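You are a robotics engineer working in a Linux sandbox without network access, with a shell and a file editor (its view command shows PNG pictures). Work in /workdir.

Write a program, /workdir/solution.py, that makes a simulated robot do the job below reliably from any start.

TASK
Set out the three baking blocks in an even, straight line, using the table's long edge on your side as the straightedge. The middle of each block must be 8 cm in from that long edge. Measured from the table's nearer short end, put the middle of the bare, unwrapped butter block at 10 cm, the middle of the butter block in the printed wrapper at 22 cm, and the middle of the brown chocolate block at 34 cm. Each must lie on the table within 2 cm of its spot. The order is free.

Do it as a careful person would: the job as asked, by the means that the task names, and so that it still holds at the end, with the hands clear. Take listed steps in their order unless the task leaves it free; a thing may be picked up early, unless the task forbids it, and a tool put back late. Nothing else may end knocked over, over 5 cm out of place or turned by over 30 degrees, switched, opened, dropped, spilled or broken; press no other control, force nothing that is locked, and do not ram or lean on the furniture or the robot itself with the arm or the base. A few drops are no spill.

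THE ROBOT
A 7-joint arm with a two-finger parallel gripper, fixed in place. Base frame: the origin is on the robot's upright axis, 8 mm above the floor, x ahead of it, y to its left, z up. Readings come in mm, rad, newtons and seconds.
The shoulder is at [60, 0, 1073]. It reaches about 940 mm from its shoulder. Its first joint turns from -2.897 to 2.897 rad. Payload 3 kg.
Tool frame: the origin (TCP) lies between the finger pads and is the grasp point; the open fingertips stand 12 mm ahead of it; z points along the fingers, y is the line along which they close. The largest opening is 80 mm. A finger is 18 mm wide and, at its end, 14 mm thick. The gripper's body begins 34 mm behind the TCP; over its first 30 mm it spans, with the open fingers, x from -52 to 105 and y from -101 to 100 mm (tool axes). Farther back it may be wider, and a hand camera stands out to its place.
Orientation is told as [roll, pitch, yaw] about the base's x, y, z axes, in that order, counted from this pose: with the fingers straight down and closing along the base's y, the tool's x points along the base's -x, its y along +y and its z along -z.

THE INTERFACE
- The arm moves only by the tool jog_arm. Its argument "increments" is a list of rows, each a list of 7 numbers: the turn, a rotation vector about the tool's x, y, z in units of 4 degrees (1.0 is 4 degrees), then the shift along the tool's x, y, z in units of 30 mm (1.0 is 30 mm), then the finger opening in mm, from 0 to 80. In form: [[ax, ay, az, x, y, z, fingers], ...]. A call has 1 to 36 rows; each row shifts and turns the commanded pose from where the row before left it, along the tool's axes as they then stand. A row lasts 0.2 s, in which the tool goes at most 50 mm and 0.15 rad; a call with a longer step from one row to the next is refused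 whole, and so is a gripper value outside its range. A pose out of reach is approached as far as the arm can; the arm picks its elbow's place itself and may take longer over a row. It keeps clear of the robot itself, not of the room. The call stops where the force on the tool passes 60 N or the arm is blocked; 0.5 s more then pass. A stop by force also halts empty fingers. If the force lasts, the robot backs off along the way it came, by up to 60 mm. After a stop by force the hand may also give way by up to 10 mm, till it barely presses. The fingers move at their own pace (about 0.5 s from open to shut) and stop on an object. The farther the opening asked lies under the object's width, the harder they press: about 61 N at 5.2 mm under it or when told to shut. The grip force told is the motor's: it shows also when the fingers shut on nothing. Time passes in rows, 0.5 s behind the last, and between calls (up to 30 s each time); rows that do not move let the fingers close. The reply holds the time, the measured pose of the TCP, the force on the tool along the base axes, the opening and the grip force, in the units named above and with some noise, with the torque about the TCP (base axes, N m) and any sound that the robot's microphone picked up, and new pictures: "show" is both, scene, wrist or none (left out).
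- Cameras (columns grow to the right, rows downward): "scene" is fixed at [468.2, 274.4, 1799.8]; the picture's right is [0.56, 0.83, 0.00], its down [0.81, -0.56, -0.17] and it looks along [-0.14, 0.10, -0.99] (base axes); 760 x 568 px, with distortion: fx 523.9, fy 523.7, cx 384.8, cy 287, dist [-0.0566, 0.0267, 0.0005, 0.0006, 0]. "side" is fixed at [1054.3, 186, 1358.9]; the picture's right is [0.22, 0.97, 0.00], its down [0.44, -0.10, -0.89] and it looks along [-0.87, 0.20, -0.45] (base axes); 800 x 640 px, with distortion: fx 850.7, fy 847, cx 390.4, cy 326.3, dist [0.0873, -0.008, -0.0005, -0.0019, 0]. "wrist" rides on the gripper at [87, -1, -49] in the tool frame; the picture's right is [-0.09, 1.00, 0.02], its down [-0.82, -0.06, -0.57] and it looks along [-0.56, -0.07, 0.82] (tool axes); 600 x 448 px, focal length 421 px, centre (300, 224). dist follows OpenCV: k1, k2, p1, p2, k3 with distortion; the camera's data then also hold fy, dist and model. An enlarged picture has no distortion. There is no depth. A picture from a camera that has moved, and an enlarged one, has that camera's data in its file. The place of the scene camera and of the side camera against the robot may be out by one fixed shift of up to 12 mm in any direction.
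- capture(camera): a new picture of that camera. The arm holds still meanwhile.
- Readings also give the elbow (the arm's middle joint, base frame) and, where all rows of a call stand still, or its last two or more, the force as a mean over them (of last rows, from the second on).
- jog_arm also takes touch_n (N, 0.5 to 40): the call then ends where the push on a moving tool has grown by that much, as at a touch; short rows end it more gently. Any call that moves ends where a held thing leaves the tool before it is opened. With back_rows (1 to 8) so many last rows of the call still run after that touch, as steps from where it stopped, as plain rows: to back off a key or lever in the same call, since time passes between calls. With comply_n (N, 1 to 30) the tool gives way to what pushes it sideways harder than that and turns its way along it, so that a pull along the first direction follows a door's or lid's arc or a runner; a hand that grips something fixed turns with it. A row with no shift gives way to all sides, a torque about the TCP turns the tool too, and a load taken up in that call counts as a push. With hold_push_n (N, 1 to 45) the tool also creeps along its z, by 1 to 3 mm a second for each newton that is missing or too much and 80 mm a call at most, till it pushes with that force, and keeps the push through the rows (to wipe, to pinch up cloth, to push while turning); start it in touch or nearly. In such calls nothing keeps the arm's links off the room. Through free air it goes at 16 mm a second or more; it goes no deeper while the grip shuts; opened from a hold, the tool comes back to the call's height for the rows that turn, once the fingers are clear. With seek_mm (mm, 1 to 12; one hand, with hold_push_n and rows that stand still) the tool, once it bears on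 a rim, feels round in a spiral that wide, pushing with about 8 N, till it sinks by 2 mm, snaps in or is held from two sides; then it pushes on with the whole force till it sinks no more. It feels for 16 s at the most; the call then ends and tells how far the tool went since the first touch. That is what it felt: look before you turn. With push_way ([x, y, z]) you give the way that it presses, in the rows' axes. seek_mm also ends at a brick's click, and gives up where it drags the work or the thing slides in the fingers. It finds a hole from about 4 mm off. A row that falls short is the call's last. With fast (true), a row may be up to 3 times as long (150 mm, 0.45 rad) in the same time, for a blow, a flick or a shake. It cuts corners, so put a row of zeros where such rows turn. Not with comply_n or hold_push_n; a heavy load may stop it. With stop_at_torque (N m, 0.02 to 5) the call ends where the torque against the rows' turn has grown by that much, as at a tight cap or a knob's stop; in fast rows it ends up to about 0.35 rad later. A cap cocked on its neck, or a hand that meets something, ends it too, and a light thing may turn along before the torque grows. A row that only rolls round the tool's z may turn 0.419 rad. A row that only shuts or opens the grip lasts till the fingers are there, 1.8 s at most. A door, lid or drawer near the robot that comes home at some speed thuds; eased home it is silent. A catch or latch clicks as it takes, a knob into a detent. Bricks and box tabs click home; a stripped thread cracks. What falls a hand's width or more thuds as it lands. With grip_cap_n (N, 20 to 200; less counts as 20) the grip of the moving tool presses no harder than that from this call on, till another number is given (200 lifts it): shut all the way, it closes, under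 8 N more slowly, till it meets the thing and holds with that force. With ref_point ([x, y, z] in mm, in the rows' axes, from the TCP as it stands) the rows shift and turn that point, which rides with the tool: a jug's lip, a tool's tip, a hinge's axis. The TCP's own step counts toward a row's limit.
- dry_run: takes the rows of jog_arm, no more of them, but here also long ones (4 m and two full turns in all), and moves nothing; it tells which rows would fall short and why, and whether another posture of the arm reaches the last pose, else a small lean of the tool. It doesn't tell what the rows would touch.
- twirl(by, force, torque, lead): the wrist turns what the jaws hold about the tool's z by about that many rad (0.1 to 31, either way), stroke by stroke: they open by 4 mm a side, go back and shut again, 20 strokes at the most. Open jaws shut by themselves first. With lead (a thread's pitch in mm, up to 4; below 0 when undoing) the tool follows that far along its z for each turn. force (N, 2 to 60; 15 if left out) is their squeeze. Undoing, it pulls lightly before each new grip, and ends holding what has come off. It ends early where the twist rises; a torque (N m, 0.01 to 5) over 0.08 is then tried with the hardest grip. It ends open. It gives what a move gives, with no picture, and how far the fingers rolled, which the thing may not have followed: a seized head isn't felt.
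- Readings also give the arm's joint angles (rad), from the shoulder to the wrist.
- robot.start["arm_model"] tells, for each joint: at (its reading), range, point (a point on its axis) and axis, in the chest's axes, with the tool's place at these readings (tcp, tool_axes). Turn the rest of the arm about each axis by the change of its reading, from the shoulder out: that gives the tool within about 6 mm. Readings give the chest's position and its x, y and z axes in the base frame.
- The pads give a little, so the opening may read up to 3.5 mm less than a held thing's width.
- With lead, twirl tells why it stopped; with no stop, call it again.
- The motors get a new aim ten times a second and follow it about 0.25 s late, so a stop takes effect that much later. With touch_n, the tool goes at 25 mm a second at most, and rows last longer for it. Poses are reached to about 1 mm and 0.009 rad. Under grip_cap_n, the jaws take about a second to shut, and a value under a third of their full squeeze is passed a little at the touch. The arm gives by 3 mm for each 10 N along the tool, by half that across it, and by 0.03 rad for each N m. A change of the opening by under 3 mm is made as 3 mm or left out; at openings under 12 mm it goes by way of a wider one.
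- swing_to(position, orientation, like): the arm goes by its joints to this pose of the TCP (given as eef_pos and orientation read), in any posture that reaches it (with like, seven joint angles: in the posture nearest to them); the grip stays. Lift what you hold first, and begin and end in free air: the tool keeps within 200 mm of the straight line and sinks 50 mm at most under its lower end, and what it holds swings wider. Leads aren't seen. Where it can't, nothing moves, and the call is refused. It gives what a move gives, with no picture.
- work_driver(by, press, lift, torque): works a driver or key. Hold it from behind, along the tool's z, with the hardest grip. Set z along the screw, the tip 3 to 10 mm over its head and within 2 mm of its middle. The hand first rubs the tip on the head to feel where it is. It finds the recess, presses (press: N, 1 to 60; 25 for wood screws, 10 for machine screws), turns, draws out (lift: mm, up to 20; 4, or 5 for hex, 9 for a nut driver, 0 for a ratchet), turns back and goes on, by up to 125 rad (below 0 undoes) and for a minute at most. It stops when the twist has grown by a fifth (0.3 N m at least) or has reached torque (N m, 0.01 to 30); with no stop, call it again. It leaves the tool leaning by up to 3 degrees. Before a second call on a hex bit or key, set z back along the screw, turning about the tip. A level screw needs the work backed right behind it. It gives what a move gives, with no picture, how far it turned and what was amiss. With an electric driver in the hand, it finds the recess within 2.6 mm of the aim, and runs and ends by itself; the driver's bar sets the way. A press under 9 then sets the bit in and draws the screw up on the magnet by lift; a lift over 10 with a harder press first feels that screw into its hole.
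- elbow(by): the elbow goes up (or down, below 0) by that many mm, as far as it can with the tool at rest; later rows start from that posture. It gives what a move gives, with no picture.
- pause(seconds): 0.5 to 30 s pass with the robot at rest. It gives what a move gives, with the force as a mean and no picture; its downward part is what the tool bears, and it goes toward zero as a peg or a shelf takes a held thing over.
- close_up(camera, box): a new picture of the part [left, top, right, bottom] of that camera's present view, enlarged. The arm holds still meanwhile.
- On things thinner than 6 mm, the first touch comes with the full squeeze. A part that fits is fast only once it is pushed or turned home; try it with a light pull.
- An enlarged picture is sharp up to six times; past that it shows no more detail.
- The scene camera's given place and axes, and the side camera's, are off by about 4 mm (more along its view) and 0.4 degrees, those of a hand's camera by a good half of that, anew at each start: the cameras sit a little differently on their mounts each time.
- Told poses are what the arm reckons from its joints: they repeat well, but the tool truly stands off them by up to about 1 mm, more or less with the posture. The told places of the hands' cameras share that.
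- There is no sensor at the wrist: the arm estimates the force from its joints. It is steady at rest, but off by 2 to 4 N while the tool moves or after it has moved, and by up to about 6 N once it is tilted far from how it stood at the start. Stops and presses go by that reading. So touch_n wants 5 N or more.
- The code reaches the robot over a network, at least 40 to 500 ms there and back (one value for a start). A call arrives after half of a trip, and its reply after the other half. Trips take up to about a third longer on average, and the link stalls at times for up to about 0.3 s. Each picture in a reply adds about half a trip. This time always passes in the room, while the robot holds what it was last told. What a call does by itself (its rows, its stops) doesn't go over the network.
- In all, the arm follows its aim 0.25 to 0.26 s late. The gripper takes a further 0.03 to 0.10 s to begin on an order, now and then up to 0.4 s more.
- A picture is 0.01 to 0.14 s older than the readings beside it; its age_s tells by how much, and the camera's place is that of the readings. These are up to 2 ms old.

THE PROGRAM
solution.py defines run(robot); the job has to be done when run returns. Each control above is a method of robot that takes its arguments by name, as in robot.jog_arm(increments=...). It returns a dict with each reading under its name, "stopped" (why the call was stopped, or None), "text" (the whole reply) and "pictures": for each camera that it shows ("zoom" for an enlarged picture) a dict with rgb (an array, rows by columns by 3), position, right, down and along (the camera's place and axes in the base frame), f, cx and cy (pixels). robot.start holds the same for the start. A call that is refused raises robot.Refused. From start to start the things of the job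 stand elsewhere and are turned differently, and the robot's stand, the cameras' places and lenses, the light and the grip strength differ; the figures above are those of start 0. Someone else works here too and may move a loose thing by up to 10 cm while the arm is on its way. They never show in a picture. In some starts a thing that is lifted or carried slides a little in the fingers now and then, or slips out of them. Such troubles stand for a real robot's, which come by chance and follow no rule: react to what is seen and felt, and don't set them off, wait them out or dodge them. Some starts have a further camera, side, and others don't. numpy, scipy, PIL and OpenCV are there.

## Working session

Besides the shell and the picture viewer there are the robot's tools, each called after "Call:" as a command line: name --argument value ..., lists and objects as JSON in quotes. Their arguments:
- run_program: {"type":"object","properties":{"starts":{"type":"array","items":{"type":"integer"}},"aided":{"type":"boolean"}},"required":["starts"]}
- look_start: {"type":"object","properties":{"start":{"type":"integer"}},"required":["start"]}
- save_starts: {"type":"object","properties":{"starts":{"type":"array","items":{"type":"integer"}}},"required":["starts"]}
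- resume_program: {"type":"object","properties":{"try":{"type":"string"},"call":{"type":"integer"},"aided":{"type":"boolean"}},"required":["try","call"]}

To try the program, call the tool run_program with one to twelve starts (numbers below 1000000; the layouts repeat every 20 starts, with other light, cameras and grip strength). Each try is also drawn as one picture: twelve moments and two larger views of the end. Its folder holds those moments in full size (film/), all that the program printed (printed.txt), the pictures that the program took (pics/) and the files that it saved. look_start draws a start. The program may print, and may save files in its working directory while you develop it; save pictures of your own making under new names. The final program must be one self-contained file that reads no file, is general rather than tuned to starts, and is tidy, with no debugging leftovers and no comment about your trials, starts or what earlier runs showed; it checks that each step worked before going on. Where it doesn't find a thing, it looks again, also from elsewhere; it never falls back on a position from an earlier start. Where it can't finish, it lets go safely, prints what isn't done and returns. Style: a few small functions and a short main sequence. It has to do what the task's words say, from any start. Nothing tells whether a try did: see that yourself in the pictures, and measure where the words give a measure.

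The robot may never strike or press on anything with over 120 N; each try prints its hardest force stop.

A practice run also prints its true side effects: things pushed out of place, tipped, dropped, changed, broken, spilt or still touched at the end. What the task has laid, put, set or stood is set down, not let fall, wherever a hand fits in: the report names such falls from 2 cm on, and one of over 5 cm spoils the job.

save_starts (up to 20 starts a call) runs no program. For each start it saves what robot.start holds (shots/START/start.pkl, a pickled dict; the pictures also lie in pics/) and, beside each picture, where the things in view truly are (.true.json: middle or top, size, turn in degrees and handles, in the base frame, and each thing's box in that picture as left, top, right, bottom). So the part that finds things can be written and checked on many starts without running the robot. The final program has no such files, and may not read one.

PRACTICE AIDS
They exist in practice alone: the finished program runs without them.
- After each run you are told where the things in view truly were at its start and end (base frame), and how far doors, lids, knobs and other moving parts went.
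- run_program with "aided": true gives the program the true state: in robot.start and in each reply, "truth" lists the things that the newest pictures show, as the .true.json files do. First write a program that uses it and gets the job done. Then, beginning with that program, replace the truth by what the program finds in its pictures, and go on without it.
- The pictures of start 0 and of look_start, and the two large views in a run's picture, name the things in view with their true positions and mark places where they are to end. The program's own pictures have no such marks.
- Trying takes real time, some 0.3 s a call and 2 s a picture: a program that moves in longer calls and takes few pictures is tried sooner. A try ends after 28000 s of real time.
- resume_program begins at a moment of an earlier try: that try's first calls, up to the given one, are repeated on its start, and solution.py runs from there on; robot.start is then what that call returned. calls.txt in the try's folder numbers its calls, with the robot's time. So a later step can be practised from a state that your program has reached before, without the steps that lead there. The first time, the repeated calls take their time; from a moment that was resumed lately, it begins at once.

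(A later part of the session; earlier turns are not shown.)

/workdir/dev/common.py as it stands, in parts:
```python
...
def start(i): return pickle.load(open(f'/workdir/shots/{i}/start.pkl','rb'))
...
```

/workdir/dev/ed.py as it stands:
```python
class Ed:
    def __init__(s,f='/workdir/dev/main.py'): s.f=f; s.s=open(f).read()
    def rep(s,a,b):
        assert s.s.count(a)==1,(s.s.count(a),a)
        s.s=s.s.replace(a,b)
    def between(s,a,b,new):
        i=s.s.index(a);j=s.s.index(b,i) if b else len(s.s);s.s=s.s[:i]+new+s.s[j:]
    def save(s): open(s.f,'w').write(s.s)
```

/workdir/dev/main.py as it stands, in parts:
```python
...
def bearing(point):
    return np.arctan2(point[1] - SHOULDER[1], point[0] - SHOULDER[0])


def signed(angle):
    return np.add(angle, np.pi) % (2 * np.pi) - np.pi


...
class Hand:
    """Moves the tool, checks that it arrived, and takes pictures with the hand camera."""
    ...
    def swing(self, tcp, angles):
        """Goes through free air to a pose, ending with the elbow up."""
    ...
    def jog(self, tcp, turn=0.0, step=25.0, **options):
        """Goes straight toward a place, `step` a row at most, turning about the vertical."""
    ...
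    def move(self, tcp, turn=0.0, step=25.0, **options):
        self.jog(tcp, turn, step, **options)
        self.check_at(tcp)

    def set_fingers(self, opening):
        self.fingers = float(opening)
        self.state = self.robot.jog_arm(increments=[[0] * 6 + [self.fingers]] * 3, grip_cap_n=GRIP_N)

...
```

View /workdir/runs/015_start9/film.png

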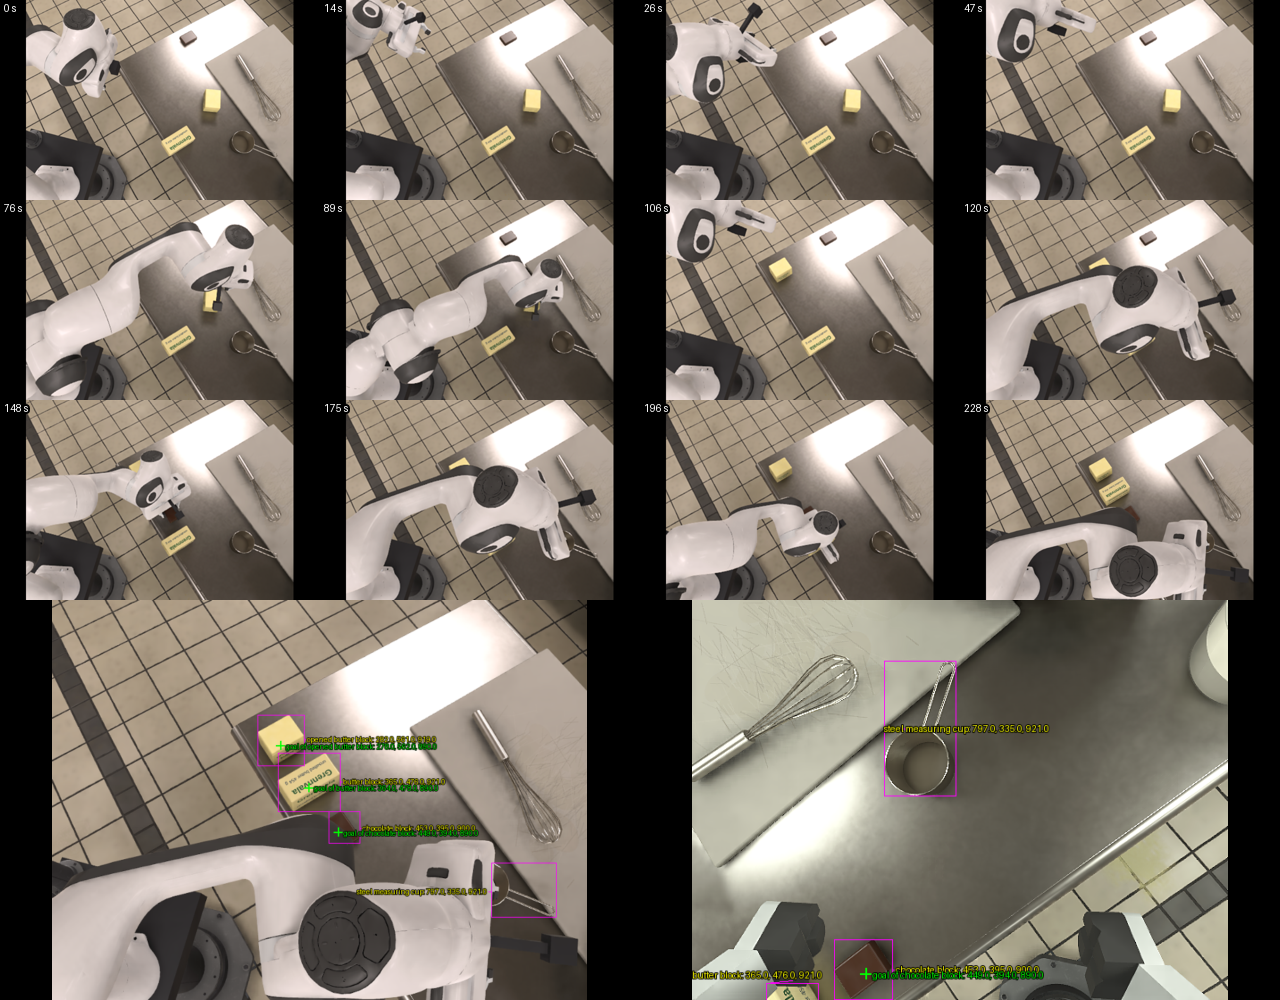

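```bash
cd /workdir && cat > dev/exp_grip.py <<'E'

def run(robot):
    hand = Hand(robot)
    T = {t['name']: t for t in robot.start['truth']}
    def upd():
        for cam in ('wrist',):
            T.update({t['name']: t for t in robot.capture(camera=cam)['truth']})
    for name in ('butter block', 'opened butter block'):
        for rep in range(2):
            t = T[name]; top = np.array([*t['centre'][:2], t['foot_top_z'][1]])
            yaw = np.radians(t['yaw']); yaw = bearing(top) + 0.3 + signed(2 * (yaw - bearing(top) - 0.3)) / 2
            if rep == 0: hand.swing(top + [0, 0, 150], (0, 0, yaw))
            hand.move(top + [0, 0, 35], signed(yaw - hand.state['orientation'][2])); robot.pause(seconds=1.5); upd()
        try:
            hand.move(top - [0, 0, 20], step=4, touch_n=6)
            out = []
            for o in (63, 62, 61.5, 61, 60.5, 60, 59.5, 59, 58.5):
                hand.fingers = o
                hand.state = s = robot.jog_arm(increments=[[0] * 6 + [o + 5]] + [[0] * 6 + [o]] * 2, grip_cap_n=20)
                out.append(f"{o}:{s['opening']}/{s['finger_force']}")
            print(name, *out)
            f0 = s['ft_force'][2]
            hand.move(hand.tcp + [0, 0, 12], step=4); s = robot.pause(seconds=6); upd()
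            print('   lifted', s['opening'], s['finger_force'], round(s['ft_force'][2] - f0, 1), T[name]['foot_top_z'][1] - top[2], T[name]['tilt'])
            hand.jog(hand.tcp - [0, 0, 16], step=1.5, touch_n=6)
        except Failed as e:
            print(name, e)
        hand.set_fingers(80); hand.move(top + [0, 0, 150])
E
cat dev/main.py dev/exp_grip.py > solution.py; for s in 2 7 13 19; do echo == $s; grep -A8 "^MOVE" runs/015_start$s/debug.txt | sed 's/None .*//' | awk '/^MOVE/{m=$0} /^    jog_arm 3/&&$NF+0>5{print m,"|",$(NF-1),$NF}'; done
```

```text
== 2
== 7
== 13
== 19
```

Call:
run_program --starts '[0,1,4,5,6,8,9,11]' --aided true

```text
start 0: the program ran to its end; ended at 98 s after 46 calls; force stops 0; side effects: none; picture: runs/016_start0/film.png
truly, at the start (base frame, mm): opened butter block middle [384.0, 411.0, 911.0], turned 103.0 degrees; butter block middle [616.0, 286.0, 913.0], turned -137.0 degrees; chocolate block middle [481.0, 554.0, 892.0], turned -137.0 degrees
truly, at the end (base frame, mm): opened butter block middle [384.0, 411.0, 911.0], turned 103.0 degrees; butter block middle [553.0, 247.0, 913.0], turned -139.0 degrees; chocolate block middle [481.0, 554.0, 892.0], turned -137.0 degrees; steel measuring cup middle [778.0, 280.0, 912.0], turned -62.0 degrees
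butter block 63:62.4/0.2 62:61.9/0.5 61.5:62.9/0.2 61:61.1/7.9 60.5:62.1/0.0 60:61.1/11.3 59.5:60.6/16.5 59:60.6/17.2 58.5:60.6/17.2
   lifted 60.6 16.7 -4.8 11.0 0
opened butter block 63:64.5/0.0 62:63.2/0.1 61.5:63.2/0.1 61:61.1/3.0 60.5:62.1/0.1 60:60.1/8.4 59.5:60.1/10.0 59:57.2/47.5 58.5:59.8/11.2
   lifted 59.8 11.3 -2.7 11.0 0

start 1: the program ran to its end; ended at 88 s after 46 calls; force stops 0; side effects: none; picture: runs/016_start1/film.png
truly, at the start (base frame, mm): opened butter block middle [558.0, 470.0, 924.0], turned -150.0 degrees; butter block middle [593.0, 338.0, 926.0], turned -132.0 degrees; chocolate block middle [339.0, 695.0, 905.0], turned -132.0 degrees
truly, at the end (base frame, mm): opened butter block middle [557.0, 470.0, 924.0], turned -150.0 degrees; butter block middle [592.0, 339.0, 926.0], turned -132.0 degrees; chocolate block middle [339.0, 695.0, 905.0], turned -132.0 degrees; balloon whisk middle [722.0, 639.0, 935.0], turned -54.0 degrees; steel measuring cup middle [803.0, 329.0, 926.0], turned -14.0 degrees; white chopping board middle [850.0, 649.0, 902.0], turned -42.0 degrees
butter block 63:63.9/0.8 62:63.0/0.1 61.5:61.5/1.7 61:62.4/0.0 60.5:60.9/2.4 60:60.6/2.7 59.5:59.7/7.6 59:59.7/5.9 58.5:59.4/7.4
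   lifted 59.4 7.6 -4.4 12.0 0
opened butter block 63:64.5/0.2 62:62.1/0.5 61.5:60.6/7.2 61:61.2/3.1 60.5:60.9/3.6 60:60.3/8.2 59.5:60.6/5.8 59:60.3/7.4 58.5:60.3/8.5
   lifted 60.3 8.5 -4.8 12.0 0

start 4: the program ran to its end; ended at 85 s after 46 calls; force stops 0; side effects: none; picture: runs/016_start4/film.png
truly, at the start (base frame, mm): opened butter block middle [489.0, 368.0, 915.0], turned 109.0 degrees; butter block middle [623.0, 285.0, 917.0], turned -128.0 degrees; chocolate block middle [415.0, 680.0, 896.0], turned -128.0 degrees
truly, at the end (base frame, mm): opened butter block middle [559.0, 415.0, 915.0], turned 109.0 degrees; butter block middle [624.0, 285.0, 917.0], turned -128.0 degrees; chocolate block middle [415.0, 680.0, 896.0], turned -128.0 degrees; steel measuring cup middle [701.0, 471.0, 916.0], turned 1.0 degrees; balloon whisk middle [694.0, 711.0, 926.0], turned -50.0 degrees
butter block 63:64.0/0.0 62:62.0/0.6 61.5:62.0/0.1 61:62.0/0.2 60.5:60.8/1.6 60:60.3/2.5 59.5:59.9/2.6 59:59.7/3.5 58.5:58.8/7.9
   lifted 58.8 7.7 -4.3 12.0 0
opened butter block 63:62.8/0.1 62:61.8/0.5 61.5:62.7/0.0 61:60.8/0.3 60.5:59.4/1.3 60:57.9/2.0 59.5:59.1/1.1 59:57.9/1.8 58.5:57.9/2.1
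   lifted 57.9 1.9 -0.7 0.0 0

start 5: the program ran to its end; ended at 103 s after 46 calls; force stops 0; side effects: none; picture: runs/016_start5/film.png
truly, at the start (base frame, mm): opened butter block middle [562.0, 416.0, 914.0], turned -113.0 degrees; butter block middle [522.0, 246.0, 916.0], turned -132.0 degrees; chocolate block middle [320.0, 724.0, 895.0], turned -132.0 degrees
truly, at the end (base frame, mm): opened butter block middle [562.0, 416.0, 914.0], turned -113.0 degrees; butter block middle [522.0, 246.0, 916.0], turned -132.0 degrees; chocolate block middle [320.0, 724.0, 895.0], turned -132.0 degrees; steel measuring cup middle [720.0, 379.0, 916.0], turned -12.0 degrees; balloon whisk middle [709.0, 615.0, 926.0], turned -54.0 degrees; white chopping board middle [836.0, 626.0, 892.0], turned -42.0 degrees
butter block 63:61.9/0.7 62:61.5/3.1 61.5:63.0/0.1 61:61.1/6.0 60.5:62.2/0.0 60:60.9/8.8 59.5:60.9/9.3 59:60.7/11.1 58.5:60.7/11.5
   lifted 60.7 12.1 -9.1 12.0 0
opened butter block 63:64.7/0.0 62:61.7/0.3 61.5:61.1/1.6 61:60.5/3.0 60.5:60.1/3.1 60:59.8/4.6 59.5:59.6/4.2 59:59.2/5.4 58.5:59.0/6.6
   lifted 59.0 6.6 -5.0 12.0 0

start 6: the program ran to its end; ended at 84 s after 46 calls; force stops 0; side effects: none; picture: runs/016_start6/film.png
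truly, at the start (base frame, mm): opened butter block middle [538.0, 443.0, 912.0], turned -24.0 degrees; front work table top [1050.0, 228.0, 883.0], turned -131.0 degrees; butter block middle [627.0, 346.0, 914.0], turned -131.0 degrees; chocolate block middle [418.0, 714.0, 893.0], turned -131.0 degrees
truly, at the end (base frame, mm): opened butter block middle [537.0, 442.0, 912.0], turned -24.0 degrees; front work table top [1050.0, 228.0, 883.0], turned -131.0 degrees; butter block middle [627.0, 346.0, 914.0], turned -131.0 degrees; chocolate block middle [418.0, 714.0, 893.0], turned -131.0 degrees; balloon whisk middle [750.0, 596.0, 923.0], turned -53.0 degrees; steel measuring cup middle [817.0, 318.0, 914.0], turned -28.0 degrees; white chopping board middle [877.0, 610.0, 890.0], turned -41.0 degrees
butter block 63:63.1/0.1 62:62.1/0.6 61.5:61.8/2.1 61:61.6/2.9 60.5:61.5/2.7 60:61.1/5.4 59.5:61.1/5.2 59:60.8/5.8 58.5:60.6/8.6
   lifted 60.6 8.6 -4.8 13.0 0
opened butter block 63:62.7/0.1 62:61.8/0.0 61.5:61.4/0.9 61:61.0/0.5 60.5:58.6/1.1 60:60.2/0.7 59.5:59.5/1.4 59:57.7/1.0 58.5:56.2/3.2
   lifted 58.8 0.6 -0.2 0.0 0

start 8: the program ran to its end; ended at 87 s after 46 calls; force stops 0; side effects: none; picture: runs/016_start8/film.png
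truly, at the start (base frame, mm): opened butter block middle [571.0, 315.0, 909.0], turned 14.0 degrees; front work table top [1049.0, 329.0, 881.0], turned -128.0 degrees; butter block middle [722.0, 259.0, 911.0], turned -128.0 degrees; chocolate block middle [353.0, 657.0, 890.0], turned -128.0 degrees
truly, at the end (base frame, mm): opened butter block middle [571.0, 314.0, 909.0], turned 14.0 degrees; front work table top [1049.0, 329.0, 881.0], turned -128.0 degrees; butter block middle [723.0, 259.0, 911.0], turned -129.0 degrees; chocolate block middle [353.0, 657.0, 890.0], turned -128.0 degrees; steel measuring cup middle [756.0, 434.0, 911.0], turned -53.0 degrees; balloon whisk middle [733.0, 684.0, 921.0], turned -50.0 degrees
butter block 63:61.9/0.7 62:61.6/3.1 61.5:61.6/5.1 61:61.2/5.6 60.5:61.2/7.5 60:60.9/9.5 59.5:61.2/7.5 59:60.5/13.9 58.5:60.9/13.0
   lifted 60.9 13.2 -5.9 12.0 0
opened butter block 63:64.8/0.1 62:61.6/0.8 61.5:60.9/1.5 61:60.5/2.5 60.5:60.2/3.5 60:59.8/4.0 59.5:59.5/4.2 59:59.1/6.4 58.5:59.1/6.0
   lifted 59.1 5.7 -3.6 12.0 0

start 9: the program ran to its end; ended at 83 s after 46 calls; force stops 0; side effects: butter broken; picture: runs/016_start9/film.png
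truly, at the start (base frame, mm): opened butter block middle [607.0, 492.0, 919.0], turned -83.0 degrees; butter block middle [505.0, 293.0, 921.0], turned -134.0 degrees; chocolate block middle [451.0, 783.0, 900.0], turned -134.0 degrees
truly, at the end (base frame, mm): opened butter block middle [607.0, 492.0, 919.0], turned -83.0 degrees; butter block middle [569.0, 292.0, 921.0], turned -136.0 degrees; chocolate block middle [451.0, 783.0, 900.0], turned -134.0 degrees; balloon whisk middle [786.0, 598.0, 930.0], turned -56.0 degrees; steel measuring cup middle [797.0, 335.0, 921.0], turned -12.0 degrees; white chopping board middle [914.0, 603.0, 897.0], turned -44.0 degrees
butter block 63:64.3/0.0 62:63.2/0.0 61.5:61.4/1.8 61:62.5/0.1 60.5:60.1/5.8 60:60.1/0.1 59.5:59.0/0.1 59:59.9/0.0 58.5:59.8/0.0
   lifted 59.8 0.0 -3.0 0.0 0
opened butter block 63:61.9/1.3 62:62.8/0.1 61.5:59.9/5.5 61:61.9/0.1 60.5:59.9/4.6 60:59.6/5.6 59.5:59.6/7.0 59:54.2/22.4 58.5:58.1/0.9
   lifted 58.1 1.0 -2.8 0.0 0

start 11: the program ran to its end; ended at 83 s after 46 calls; force stops 0; side effects: none; picture: runs/016_start11/film.png
truly, at the start (base frame, mm): opened butter block middle [570.0, 275.0, 914.0], turned 123.0 degrees; butter block middle [681.0, 342.0, 916.0], turned -130.0 degrees; chocolate block middle [591.0, 591.0, 895.0], turned -130.0 degrees
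truly, at the end (base frame, mm): opened butter block middle [511.0, 335.0, 914.0], turned 125.0 degrees; butter block middle [682.0, 342.0, 916.0], turned -130.0 degrees; chocolate block middle [591.0, 591.0, 895.0], turned -130.0 degrees; steel measuring cup middle [838.0, 387.0, 916.0], turned -34.0 degrees; balloon whisk middle [771.0, 661.0, 925.0], turned -52.0 degrees
butter block 63:62.2/0.0 62:61.7/3.1 61.5:61.5/4.5 61:62.6/0.0 60.5:61.1/9.6 60:61.1/10.5 59.5:60.9/12.5 59:60.9/13.0 58.5:60.9/14.2
   lifted 60.9 15.1 -7.3 12.0 0
opened butter block 63:61.9/0.3 62:60.9/0.8 61.5:63.0/0.0 61:60.3/1.8 60.5:62.2/0.0 60:58.6/3.0 59.5:59.0/1.7 59:58.8/2.7 58.5:58.6/3.4
   lifted 58.6 2.9 -3.8 11.0 0
```

```bash
cd /workdir && sed -i 's/for o in (63, 62.*/for o in (63, 62, 61.5, 61, 60.5, 60, 59.5, 59, 61, 60):/; s/\[\[0\] \* 6 + \[o + 5\]\] + \[\[0\] \* 6 + \[o\]\] \* 2, grip_cap_n=20/[[0] * 6 + [o + 7]] + [[0] * 6 + [o]] * 2/' dev/exp_grip.py && cat dev/main.py dev/exp_grip.py | sed 's/, grip_cap_n=GRIP_N//' > solution.py; grep -n grip_cap solution.py
```

```text
(no output)
```

Call:
run_program --starts '[0,1,3,4,5,6,8,9,11,12]' --aided true

```text
start 0: the program ran to its end; ended at 103 s after 48 calls; force stops 0; side effects: none; picture: runs/017_start0/film.png
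truly, at the start (base frame, mm): opened butter block middle [384.0, 411.0, 911.0], turned 103.0 degrees; butter block middle [616.0, 286.0, 913.0], turned -137.0 degrees; chocolate block middle [481.0, 554.0, 892.0], turned -137.0 degrees
truly, at the end (base frame, mm): opened butter block middle [385.0, 412.0, 911.0], turned 103.0 degrees; butter block middle [615.0, 287.0, 913.0], turned -137.0 degrees; chocolate block middle [481.0, 554.0, 892.0], turned -137.0 degrees; steel measuring cup middle [778.0, 280.0, 912.0], turned -62.0 degrees
butter block 63:62.9/0.1 62:62.1/0.6 61.5:61.6/3.9 61:61.6/5.0 60.5:59.0/51.2 60:60.8/12.1 59.5:60.6/15.1 59:60.6/15.3 61:61.4/4.5 60:59.8/0.1
   lifted 61.1 8.2 -4.6 12.0 0
opened butter block 63:62.9/0.1 62:61.9/0.9 61.5:61.6/2.6 61:60.3/8.1 60.5:60.8/4.4 60:59.8/11.7 59.5:57.2/46.2 59:60.1/9.2 61:61.1/3.4 60:59.8/11.8
   lifted 59.8 11.4 -1.7 11.0 0

start 1: the program ran to its end; ended at 92 s after 48 calls; force stops 0; side effects: butter broken; picture: runs/017_start1/film.png
truly, at the start (base frame, mm): opened butter block middle [558.0, 470.0, 924.0], turned -150.0 degrees; butter block middle [593.0, 338.0, 926.0], turned -132.0 degrees; chocolate block middle [339.0, 695.0, 905.0], turned -132.0 degrees
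truly, at the end (base frame, mm): opened butter block middle [557.0, 471.0, 924.0], turned -150.0 degrees; butter block middle [592.0, 338.0, 926.0], turned -132.0 degrees; chocolate block middle [339.0, 695.0, 905.0], turned -132.0 degrees; balloon whisk middle [722.0, 639.0, 935.0], turned -54.0 degrees; steel measuring cup middle [803.0, 329.0, 926.0], turned -14.0 degrees; white chopping board middle [850.0, 649.0, 902.0], turned -42.0 degrees
butter block 63:63.0/0.8 62:62.1/0.2 61.5:61.5/1.6 61:60.9/2.2 60.5:59.7/6.1 60:60.3/3.0 59.5:60.3/4.8 59:58.5/0.1 61:60.6/0.1 60:59.7/0.0
   lifted 59.7 0.0 0.3 0.0 0
opened butter block 63:62.7/0.0 62:61.8/0.2 61.5:60.6/6.5 61:61.2/2.7 60.5:61.2/4.1 60:60.9/3.8 59.5:60.3/7.8 59:60.6/6.6 61:61.2/2.7 60:57.6/34.3
   lifted 57.6 33.8 -4.7 11.0 0

start 3: the program ran to its end; ended at 95 s after 48 calls; force stops 0; side effects: butter broken; picture: runs/017_start3/film.png
truly, at the start (base frame, mm): opened butter block middle [514.0, 368.0, 918.0], turned 103.0 degrees; butter block middle [609.0, 327.0, 920.0], turned -129.0 degrees; chocolate block middle [529.0, 600.0, 899.0], turned -129.0 degrees
truly, at the end (base frame, mm): opened butter block middle [524.0, 437.0, 918.0], turned 102.0 degrees; butter block middle [609.0, 327.0, 920.0], turned -129.0 degrees; chocolate block middle [529.0, 600.0, 899.0], turned -129.0 degrees; steel measuring cup middle [782.0, 412.0, 920.0], turned -23.0 degrees; balloon whisk middle [741.0, 647.0, 930.0], turned -51.0 degrees
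butter block 63:63.3/0.1 62:62.2/0.1 61.5:61.4/1.2 61:61.0/2.5 60.5:60.7/3.7 60:60.7/4.0 59.5:59.2/0.0 59:59.2/0.1 61:61.0/0.1 60:59.9/0.0
   lifted 59.9 0.1 -3.1 0.0 0
opened butter block 63:62.9/0.0 62:61.8/0.6 61.5:61.8/0.8 61:60.7/9.5 60.5:58.5/36.6 60:61.0/5.9 59.5:60.7/8.0 59:60.7/9.5 61:61.4/3.8 60:61.0/6.3
   lifted 61.0 6.1 -3.0 12.0 0

start 4: the program ran to its end; ended at 93 s after 48 calls; force stops 0; side effects: none; picture: runs/017_start4/film.png
truly, at the start (base frame, mm): opened butter block middle [489.0, 368.0, 915.0], turned 109.0 degrees; butter block middle [623.0, 285.0, 917.0], turned -128.0 degrees; chocolate block middle [415.0, 680.0, 896.0], turned -128.0 degrees
truly, at the end (base frame, mm): opened butter block middle [489.0, 368.0, 915.0], turned 109.0 degrees; butter block middle [692.0, 236.0, 917.0], turned -127.0 degrees; chocolate block middle [415.0, 680.0, 896.0], turned -128.0 degrees; steel measuring cup middle [701.0, 471.0, 916.0], turned 1.0 degrees; balloon whisk middle [694.0, 711.0, 926.0], turned -50.0 degrees
butter block 63:63.1/0.0 62:62.0/0.3 61.5:61.2/1.1 61:60.8/0.0 60.5:60.8/0.1 60:59.9/0.1 59.5:59.9/0.1 59:58.9/0.2 61:60.8/0.0 60:59.9/0.0
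   lifted 59.9 0.1 1.2 0.0 0
opened butter block 63:62.9/0.1 62:62.1/1.3 61.5:61.5/1.7 61:62.1/0.2 60.5:60.6/1.6 60:58.2/1.8 59.5:59.4/1.1 59:57.9/1.7 61:61.1/1.1 60:60.1/0.1
   lifted 60.1 0.0 0.4 0.0 0

start 5: the program ran to its end; ended at 105 s after 48 calls; force stops 0; side effects: none; picture: runs/017_start5/film.png
truly, at the start (base frame, mm): opened butter block middle [562.0, 416.0, 914.0], turned -113.0 degrees; butter block middle [522.0, 246.0, 916.0], turned -132.0 degrees; chocolate block middle [320.0, 724.0, 895.0], turned -132.0 degrees
truly, at the end (base frame, mm): opened butter block middle [558.0, 487.0, 914.0], turned -113.0 degrees; butter block middle [522.0, 246.0, 916.0], turned -132.0 degrees; chocolate block middle [320.0, 724.0, 895.0], turned -132.0 degrees; steel measuring cup middle [720.0, 379.0, 916.0], turned -12.0 degrees; balloon whisk middle [709.0, 615.0, 926.0], turned -54.0 degrees; white chopping board middle [836.0, 626.0, 892.0], turned -42.0 degrees
butter block 63:63.0/0.1 62:62.2/0.5 61.5:61.5/3.0 61:61.3/4.2 60.5:61.3/4.7 60:61.3/4.7 59.5:60.9/8.6 59:60.9/9.7 61:61.5/3.6 60:60.9/7.2
   lifted 60.9 7.9 -5.3 12.0 0
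opened butter block 63:63.0/0.0 62:62.2/0.6 61.5:61.3/0.9 61:59.6/4.6 60.5:60.9/1.6 60:60.5/2.7 59.5:60.1/3.4 59:59.8/3.9 61:61.1/1.2 60:59.0/6.7
   lifted 59.0 6.8 -3.9 12.0 0

start 6: the program ran to its end; ended at 90 s after 48 calls; force stops 0; side effects: none; picture: runs/017_start6/film.png
truly, at the start (base frame, mm): opened butter block middle [538.0, 443.0, 912.0], turned -24.0 degrees; front work table top [1050.0, 228.0, 883.0], turned -131.0 degrees; butter block middle [627.0, 346.0, 914.0], turned -131.0 degrees; chocolate block middle [418.0, 714.0, 893.0], turned -131.0 degrees
truly, at the end (base frame, mm): opened butter block middle [537.0, 442.0, 912.0], turned -24.0 degrees; front work table top [1050.0, 228.0, 883.0], turned -131.0 degrees; butter block middle [627.0, 346.0, 914.0], turned -131.0 degrees; chocolate block middle [418.0, 714.0, 893.0], turned -131.0 degrees; balloon whisk middle [750.0, 596.0, 923.0], turned -53.0 degrees; steel measuring cup middle [817.0, 318.0, 914.0], turned -28.0 degrees; white chopping board middle [877.0, 610.0, 890.0], turned -41.0 degrees
butter block 63:63.1/0.0 62:62.1/0.4 61.5:61.8/2.3 61:61.6/2.9 60.5:61.6/2.9 60:61.2/5.3 59.5:61.1/5.6 59:61.0/6.3 61:60.8/6.9 60:61.2/3.8
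   lifted 61.2 4.6 -5.1 12.0 0
opened butter block 63:63.4/0.1 62:61.8/0.9 61.5:61.9/0.5 61:61.1/0.9 60.5:60.3/0.5 60:58.5/1.9 59.5:59.8/1.4 59:59.1/0.7 61:61.2/0.8 60:58.4/1.5
   lifted 58.4 2.0 -0.2 0.0 0

start 8: the program ran to its end; ended at 85 s after 48 calls; force stops 0; side effects: none; picture: runs/017_start8/film.png
truly, at the start (base frame, mm): opened butter block middle [571.0, 315.0, 909.0], turned 14.0 degrees; front work table top [1049.0, 329.0, 881.0], turned -128.0 degrees; butter block middle [722.0, 259.0, 911.0], turned -128.0 degrees; chocolate block middle [353.0, 657.0, 890.0], turned -128.0 degrees
truly, at the end (base frame, mm): opened butter block middle [571.0, 313.0, 909.0], turned 14.0 degrees; front work table top [1049.0, 329.0, 881.0], turned -128.0 degrees; butter block middle [722.0, 259.0, 911.0], turned -128.0 degrees; chocolate block middle [353.0, 657.0, 890.0], turned -128.0 degrees; steel measuring cup middle [756.0, 434.0, 911.0], turned -53.0 degrees; balloon whisk middle [733.0, 684.0, 921.0], turned -50.0 degrees
butter block 63:63.0/0.0 62:62.3/0.0 61.5:61.6/2.9 61:61.6/4.4 60.5:61.2/5.3 60:59.8/0.0 59.5:59.8/4.7 59:59.8/5.1 61:60.9/0.0 60:60.2/2.3
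   lifted 60.2 2.8 -1.9 0.0 0
opened butter block 63:63.0/0.0 62:61.9/0.8 61.5:61.2/1.3 61:60.9/0.0 60.5:60.9/0.0 60:59.8/0.1 59.5:59.8/0.1 59:58.8/0.0 61:60.9/0.0 60:59.8/0.1
   lifted 59.8 0.0 -3.6 0.0 0

start 9: the program ran to its end; ended at 85 s after 48 calls; force stops 0; side effects: butter broken; picture: runs/017_start9/film.png
truly, at the start (base frame, mm): opened butter block middle [607.0, 492.0, 919.0], turned -83.0 degrees; butter block middle [505.0, 293.0, 921.0], turned -134.0 degrees; chocolate block middle [451.0, 783.0, 900.0], turned -134.0 degrees
truly, at the end (base frame, mm): opened butter block middle [607.0, 491.0, 919.0], turned -83.0 degrees; butter block middle [505.0, 293.0, 921.0], turned -134.0 degrees; chocolate block middle [451.0, 783.0, 900.0], turned -134.0 degrees; balloon whisk middle [786.0, 598.0, 930.0], turned -56.0 degrees; steel measuring cup middle [797.0, 335.0, 921.0], turned -12.0 degrees; white chopping board middle [914.0, 603.0, 897.0], turned -44.0 degrees
butter block 63:63.2/0.2 62:62.1/0.2 61.5:61.4/2.0 61:59.9/5.0 60.5:60.7/3.1 60:60.5/4.3 59.5:59.9/0.1 59:58.9/0.0 61:60.5/0.0 60:60.5/0.0
   lifted 60.5 0.1 -3.6 0.0 0
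opened butter block 63:63.0/0.6 62:62.1/0.5 61.5:61.4/1.5 61:59.8/4.7 60.5:59.4/6.8 60:59.6/6.1 59.5:58.5/9.9 59:59.2/7.2 61:56.2/22.3 60:59.9/0.7
   lifted 59.9 0.7 -3.5 0.0 0

start 11: the program ran to its end; ended at 84 s after 48 calls; force stops 0; side effects: none; picture: runs/017_start11/film.png
truly, at the start (base frame, mm): opened butter block middle [570.0, 275.0, 914.0], turned 123.0 degrees; butter block middle [681.0, 342.0, 916.0], turned -130.0 degrees; chocolate block middle [591.0, 591.0, 895.0], turned -130.0 degrees
truly, at the end (base frame, mm): opened butter block middle [570.0, 275.0, 914.0], turned 123.0 degrees; butter block middle [682.0, 343.0, 916.0], turned -130.0 degrees; chocolate block middle [591.0, 591.0, 895.0], turned -130.0 degrees; steel measuring cup middle [838.0, 387.0, 916.0], turned -34.0 degrees; balloon whisk middle [771.0, 661.0, 925.0], turned -52.0 degrees
butter block 63:63.0/0.1 62:62.2/0.6 61.5:61.7/3.3 61:61.5/5.0 60.5:61.5/5.2 60:61.1/9.0 59.5:61.1/10.7 59:60.9/11.3 61:61.5/3.4 60:61.1/8.9
   lifted 61.1 8.7 -8.3 12.0 0
opened butter block 63:63.0/0.1 62:61.9/0.0 61.5:61.1/0.0 61:61.1/0.0 60.5:60.1/0.1 60:60.1/0.1 59.5:59.0/0.0 59:59.0/0.0 61:61.1/0.1 60:60.1/0.0
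   lifted 60.1 0.2 -2.3 0.0 0

start 12: the program ran to its end; ended at 98 s after 48 calls; force stops 0; side effects: none; picture: runs/017_start12/film.png
truly, at the start (base frame, mm): opened butter block middle [581.0, 206.0, 921.0], turned -5.0 degrees; front work table top [1049.0, 118.0, 892.0], turned -136.0 degrees; butter block middle [699.0, 100.0, 923.0], turned -136.0 degrees; chocolate block middle [470.0, 577.0, 902.0], turned -136.0 degrees
truly, at the end (base frame, mm): opened butter block middle [580.0, 206.0, 921.0], turned -5.0 degrees; front work table top [1049.0, 118.0, 892.0], turned -136.0 degrees; butter block middle [699.0, 100.0, 923.0], turned -136.0 degrees; chocolate block middle [470.0, 577.0, 902.0], turned -136.0 degrees; steel measuring cup middle [780.0, 277.0, 922.0], turned -31.0 degrees; balloon whisk middle [787.0, 515.0, 932.0], turned -58.0 degrees
butter block 63:63.1/0.0 62:62.3/0.3 61.5:61.9/3.1 61:61.9/4.0 60.5:61.6/10.5 60:61.6/11.1 59.5:61.2/14.9 59:61.2/15.4 61:60.4/37.0 60:61.6/10.6
   lifted 61.6 10.9 -5.6 12.0 0
opened butter block 63:63.1/0.1 62:61.9/0.5 61.5:59.7/2.7 61:61.2/0.6 60.5:59.3/3.4 60:58.9/4.3 59.5:58.5/5.3 59:59.7/2.9 61:60.8/1.4 60:60.4/1.4
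   lifted 60.4 2.4 -0.6 0.0 0
```

```bash
cd /workdir && cat > solution.py <<'E'
import numpy as np
def run(robot):
    out=open('grip.txt','w')
    def row(o,z=0): return [0,0,0,0,0,z,o]
    pats={'A 80>60 1row':([row(80)],[row(60)]),'B 67>60 1row':([row(67)],[row(60)]),'C 63.5>60':([row(63.5)],[row(60)]),
          'D 67>60 moving':([row(67,-.05)],[row(60,.05)]),'E same call':([row(60)],[row(67),row(60),row(60)]),'F 67>60 3rows':([row(67)],[row(60)]*3),
          'G 80>60 moving':([row(80,-.05)],[row(60,.05)])}
    for k,(a,b) in pats.items():
        R=[]
        for i in range(45):
            s0=robot.jog_arm(increments=a);s=robot.jog_arm(increments=b)
            R.append(f"{s0['opening']}>{s['opening']}({s['time']-s0['time']:.1f})")
        print(k,*R,file=out,flush=True)
E
```

```text
(no output)
```

Call:
run_program --starts '[9]' --aided true

```text
start 9: the program ran to its end; ended at 721 s after 630 calls; force stops 0; side effects: none; picture: runs/018_start9/film.png
truly, at the start (base frame, mm): opened butter block middle [607.0, 492.0, 919.0], turned -83.0 degrees; butter block middle [505.0, 293.0, 921.0], turned -134.0 degrees; chocolate block middle [451.0, 783.0, 900.0], turned -134.0 degrees
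truly, at the end (base frame, mm): opened butter block middle [607.0, 492.0, 919.0], turned -83.0 degrees; butter block middle [505.0, 293.0, 921.0], turned -134.0 degrees; chocolate block middle [451.0, 783.0, 900.0], turned -134.0 degrees
```

```bash
cd /workdir && cat runs/018_start9/grip.txt
```

```text
A 80>60 1row 79.9>59.9(1.0) 79.9>59.9(1.0) 79.9>59.9(1.0) 79.9>59.9(1.1) 79.9>59.9(1.1) 79.9>59.9(1.1) 79.9>59.9(1.0) 79.9>59.9(1.1) 79.9>59.9(1.1) 79.9>59.9(1.1) 79.9>59.9(1.1) 79.9>59.9(1.1) 79.9>59.9(1.0) 79.9>59.9(1.1) 79.9>59.9(1.1) 79.9>59.9(1.1) 79.9>59.9(1.0) 79.9>59.9(1.0) 79.9>59.9(1.0) 79.9>59.9(1.0) 79.9>59.9(1.0) 79.9>59.9(1.0) 79.9>59.9(1.0) 79.9>59.9(1.1) 79.9>59.9(1.1) 79.9>59.9(1.1) 79.9>59.9(1.2) 79.9>59.9(1.1) 79.9>59.9(1.0) 79.9>59.9(1.0) 79.9>59.9(1.0) 79.9>59.9(1.0) 79.9>59.9(1.3) 79.9>59.9(1.1) 79.9>59.9(1.1) 79.9>59.9(1.1) 79.9>59.9(1.1) 79.9>59.9(1.1) 79.9>59.9(1.0) 79.9>59.9(1.1) 79.9>59.9(1.1) 79.9>59.9(1.1) 79.9>59.9(1.1) 79.9>59.9(1.1) 79.9>59.9(1.1)
B 67>60 1row 67.0>59.9(1.1) 67.0>59.9(1.0) 67.0>59.9(0.8) 67.0>59.9(0.9) 67.0>59.9(0.9) 67.0>59.9(1.1) 67.0>59.9(1.1) 67.0>59.9(0.9) 67.0>59.9(1.1) 67.0>59.9(0.9) 67.0>59.9(0.9) 67.0>59.9(1.0) 67.0>59.9(1.0) 67.0>59.9(1.0) 67.0>59.9(1.1) 67.0>59.9(1.2) 67.0>59.9(1.1) 67.0>59.9(0.9) 67.0>59.9(1.0) 67.0>59.9(1.1) 67.0>59.9(1.0) 67.0>59.9(1.0) 67.0>59.9(0.8) 67.0>59.9(1.1) 67.0>59.9(0.9) 67.0>59.9(1.0) 67.0>59.9(0.9) 67.0>59.9(0.9) 67.0>59.9(1.0) 67.0>59.9(0.9) 67.0>59.9(1.1) 67.0>59.9(1.1) 67.0>59.9(1.1) 67.0>59.9(1.0) 67.0>59.9(1.0) 67.0>59.9(1.0) 67.0>59.9(1.0) 67.0>59.9(1.0) 67.0>59.9(0.8) 67.0>59.9(1.3) 67.0>59.9(1.1) 67.0>59.9(1.0) 67.0>59.9(0.8) 67.0>59.9(0.9) 67.0>59.9(1.0)
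C 63.5>60 64.1>59.9(1.5) 64.1>59.9(1.4) 64.1>59.9(0.9) 64.1>59.9(0.9) 64.1>59.9(0.8) 64.1>59.9(1.3) 64.1>59.9(1.3) 64.1>59.9(1.4) 64.1>59.9(1.4) 64.1>59.9(0.9) 64.1>59.9(1.4) 64.1>59.9(0.9) 64.1>59.9(1.4) 64.1>59.9(1.4) 64.1>59.9(0.9) 64.1>59.9(1.4) 64.1>59.9(1.3) 64.1>59.9(1.3) 64.1>59.9(1.3) 64.1>59.9(1.3) 64.1>59.9(0.9) 64.1>59.9(0.9) 64.1>59.9(1.3) 64.1>59.9(1.3) 64.1>59.9(1.4) 64.1>59.9(1.3) 64.1>59.9(0.9) 64.1>59.9(0.8) 64.1>59.9(1.5) 64.1>59.9(0.8) 64.1>59.9(1.3) 64.1>59.9(1.3) 64.1>59.9(0.8) 64.1>59.9(0.9) 64.1>59.9(0.9) 64.1>59.9(0.9) 64.1>59.9(1.4) 64.1>59.9(1.3) 64.1>59.9(0.9) 64.1>59.9(0.9) 64.1>59.9(0.8) 64.1>59.9(0.9) 64.1>59.9(1.3) 64.1>59.9(1.4) 64.1>59.9(1.4)
D 67>60 moving 67.0>59.9(0.8) 67.0>59.9(1.4) 67.0>59.9(1.4) 67.0>59.9(0.9) 67.0>59.9(0.9) 67.0>59.9(1.4) 67.0>59.9(1.3) 67.0>59.9(0.9) 67.0>59.9(0.9) 67.0>59.9(1.3) 67.0>59.9(1.3) 67.0>59.9(1.3) 67.0>59.9(0.9) 67.0>59.9(1.4) 67.0>59.9(1.4) 67.0>59.9(1.4) 67.0>59.9(1.3) 67.0>59.9(1.3) 67.0>59.9(0.8) 67.0>59.9(1.4) 67.0>59.9(1.3) 67.0>59.9(0.9) 67.0>59.9(1.3) 67.0>59.9(1.3) 67.0>59.9(1.3) 67.0>59.9(0.8) 67.0>59.9(1.4) 67.0>59.9(0.9) 67.0>59.9(0.9) 67.0>59.9(0.9) 67.0>59.9(0.9) 67.0>59.9(1.3) 67.0>59.9(0.8) 67.0>59.9(1.3) 67.0>59.9(1.3) 67.0>59.9(1.3) 67.0>59.9(0.9) 67.0>59.9(1.3) 67.0>59.9(1.3) 67.0>59.9(1.4) 67.0>59.9(0.9) 67.0>59.9(0.9) 67.0>59.9(0.9) 67.0>59.9(1.4) 67.0>59.9(1.4)
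E same call 59.9>59.9(1.7) 59.9>59.9(1.7) 59.9>59.9(1.7) 59.9>59.8(1.5) 59.8>59.8(1.5) 59.8>59.8(1.5) 59.8>59.8(1.3) 59.8>59.6(1.3) 59.6>59.6(1.6) 59.6>59.6(1.2) 59.6>59.6(1.6) 59.6>59.6(1.9) 59.6>59.6(1.6) 59.6>59.6(1.6) 59.6>60.3(1.4) 60.3>60.3(1.6) 60.3>60.3(1.6) 60.3>60.3(1.5) 60.3>60.3(1.6) 60.3>59.9(1.4) 59.9>59.9(1.7) 59.9>59.9(1.6) 59.9>59.9(1.6) 59.9>59.9(1.8) 59.9>59.9(1.2) 59.9>59.9(1.7) 59.9>59.9(1.9) 59.9>59.9(1.7) 59.9>59.9(1.5) 59.9>59.9(1.7) 59.9>59.9(1.7) 59.9>59.9(1.5) 59.9>59.9(1.6) 59.9>59.9(1.7) 59.9>59.9(1.6) 59.9>60.1(1.3) 60.1>60.1(1.5) 60.1>60.1(1.6) 60.1>60.1(1.6) 60.1>60.1(1.7) 60.1>60.1(1.6) 60.1>60.1(1.6) 60.1>60.1(1.6) 60.1>60.1(1.6) 60.1>60.1(1.7)
F 67>60 3rows 67.1>60.1(1.3) 67.1>60.1(1.5) 67.1>60.1(1.2) 67.1>60.1(1.2) 67.1>60.1(1.5) 67.1>60.1(1.3) 67.1>60.1(1.5) 67.1>60.1(1.5) 67.1>60.1(1.2) 67.1>60.1(1.5) 67.1>60.1(1.4) 67.1>60.1(1.4) 67.1>60.1(1.3) 67.1>60.1(1.6) 67.1>60.1(1.4) 67.1>60.1(1.2) 67.1>60.1(1.5) 67.1>60.1(1.3) 67.1>60.1(1.4) 67.1>60.1(1.4) 67.1>60.1(1.2) 67.1>60.1(1.3) 67.1>60.1(1.5) 67.1>60.1(1.2) 67.1>60.1(1.5) 67.1>60.1(1.4) 67.1>60.1(1.4) 67.1>60.1(1.5) 67.1>60.1(1.4) 67.1>60.1(1.4) 67.1>60.1(1.3) 67.1>60.1(1.2) 67.1>60.1(1.3) 67.1>60.1(1.5) 67.1>60.1(1.5) 67.1>60.1(1.3) 67.1>60.1(1.5) 67.1>60.1(1.5) 67.1>60.1(1.4) 67.1>60.1(1.4) 67.1>60.1(1.5) 67.1>60.1(1.4) 67.1>60.1(1.4) 67.1>60.1(1.7) 67.1>60.1(1.5)
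G 80>60 moving 79.9>59.9(1.4) 79.9>59.9(0.8) 79.9>59.9(1.4) 79.9>59.9(0.8) 79.9>59.9(1.3) 79.9>59.9(1.3) 79.9>59.9(1.3) 79.9>59.9(1.3) 79.9>59.9(1.3) 79.9>59.9(1.3) 79.9>59.9(1.3) 79.9>59.9(0.8) 79.9>59.9(0.9) 79.9>59.9(0.9) 79.9>59.9(0.9) 79.9>59.9(1.3) 79.9>59.9(0.8) 79.9>59.9(0.8) 79.9>59.9(1.3) 79.9>59.9(1.3) 79.9>59.9(1.3) 79.9>59.9(1.3) 79.9>59.9(1.3) 79.9>59.9(1.4) 79.9>59.9(1.4) 79.9>59.9(1.4) 79.9>59.9(1.3) 79.9>59.9(0.9) 79.9>59.9(0.9) 79.9>59.9(1.3) 79.9>59.9(1.5) 79.9>59.9(1.4) 79.9>59.9(1.3) 79.9>59.9(1.3) 79.9>59.9(1.3) 79.9>59.9(1.4) 79.9>59.9(1.4) 79.9>59.9(1.4) 79.9>59.9(0.9) 79.9>59.9(1.3) 79.9>59.9(1.3) 79.9>59.9(1.3) 79.9>59.9(1.3) 79.9>59.9(0.9) 79.9>59.9(0.9)
```

```bash
cd /workdir && python3 - <<'E'
import sys; sys.path.insert(0,'dev')
from ed import Ed
e=Ed('dev/exp_grip.py')
e.between('            for o in (','            print(name, *out)','''            for o in (60,) * 8 + (59, 58, 60, 58.5):
                hand.fingers = o
                robot.jog_arm(increments=[[0] * 6 + [80]])
                hand.state = s = robot.jog_arm(increments=[[0] * 6 + [o]])
                out.append(f"{o}:{s['opening']}/{s['finger_force']}")
''')
e.save()
E
cat dev/main.py dev/exp_grip.py | sed 's/, grip_cap_n=GRIP_N//' > solution.py
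```

```text
(no output)
```

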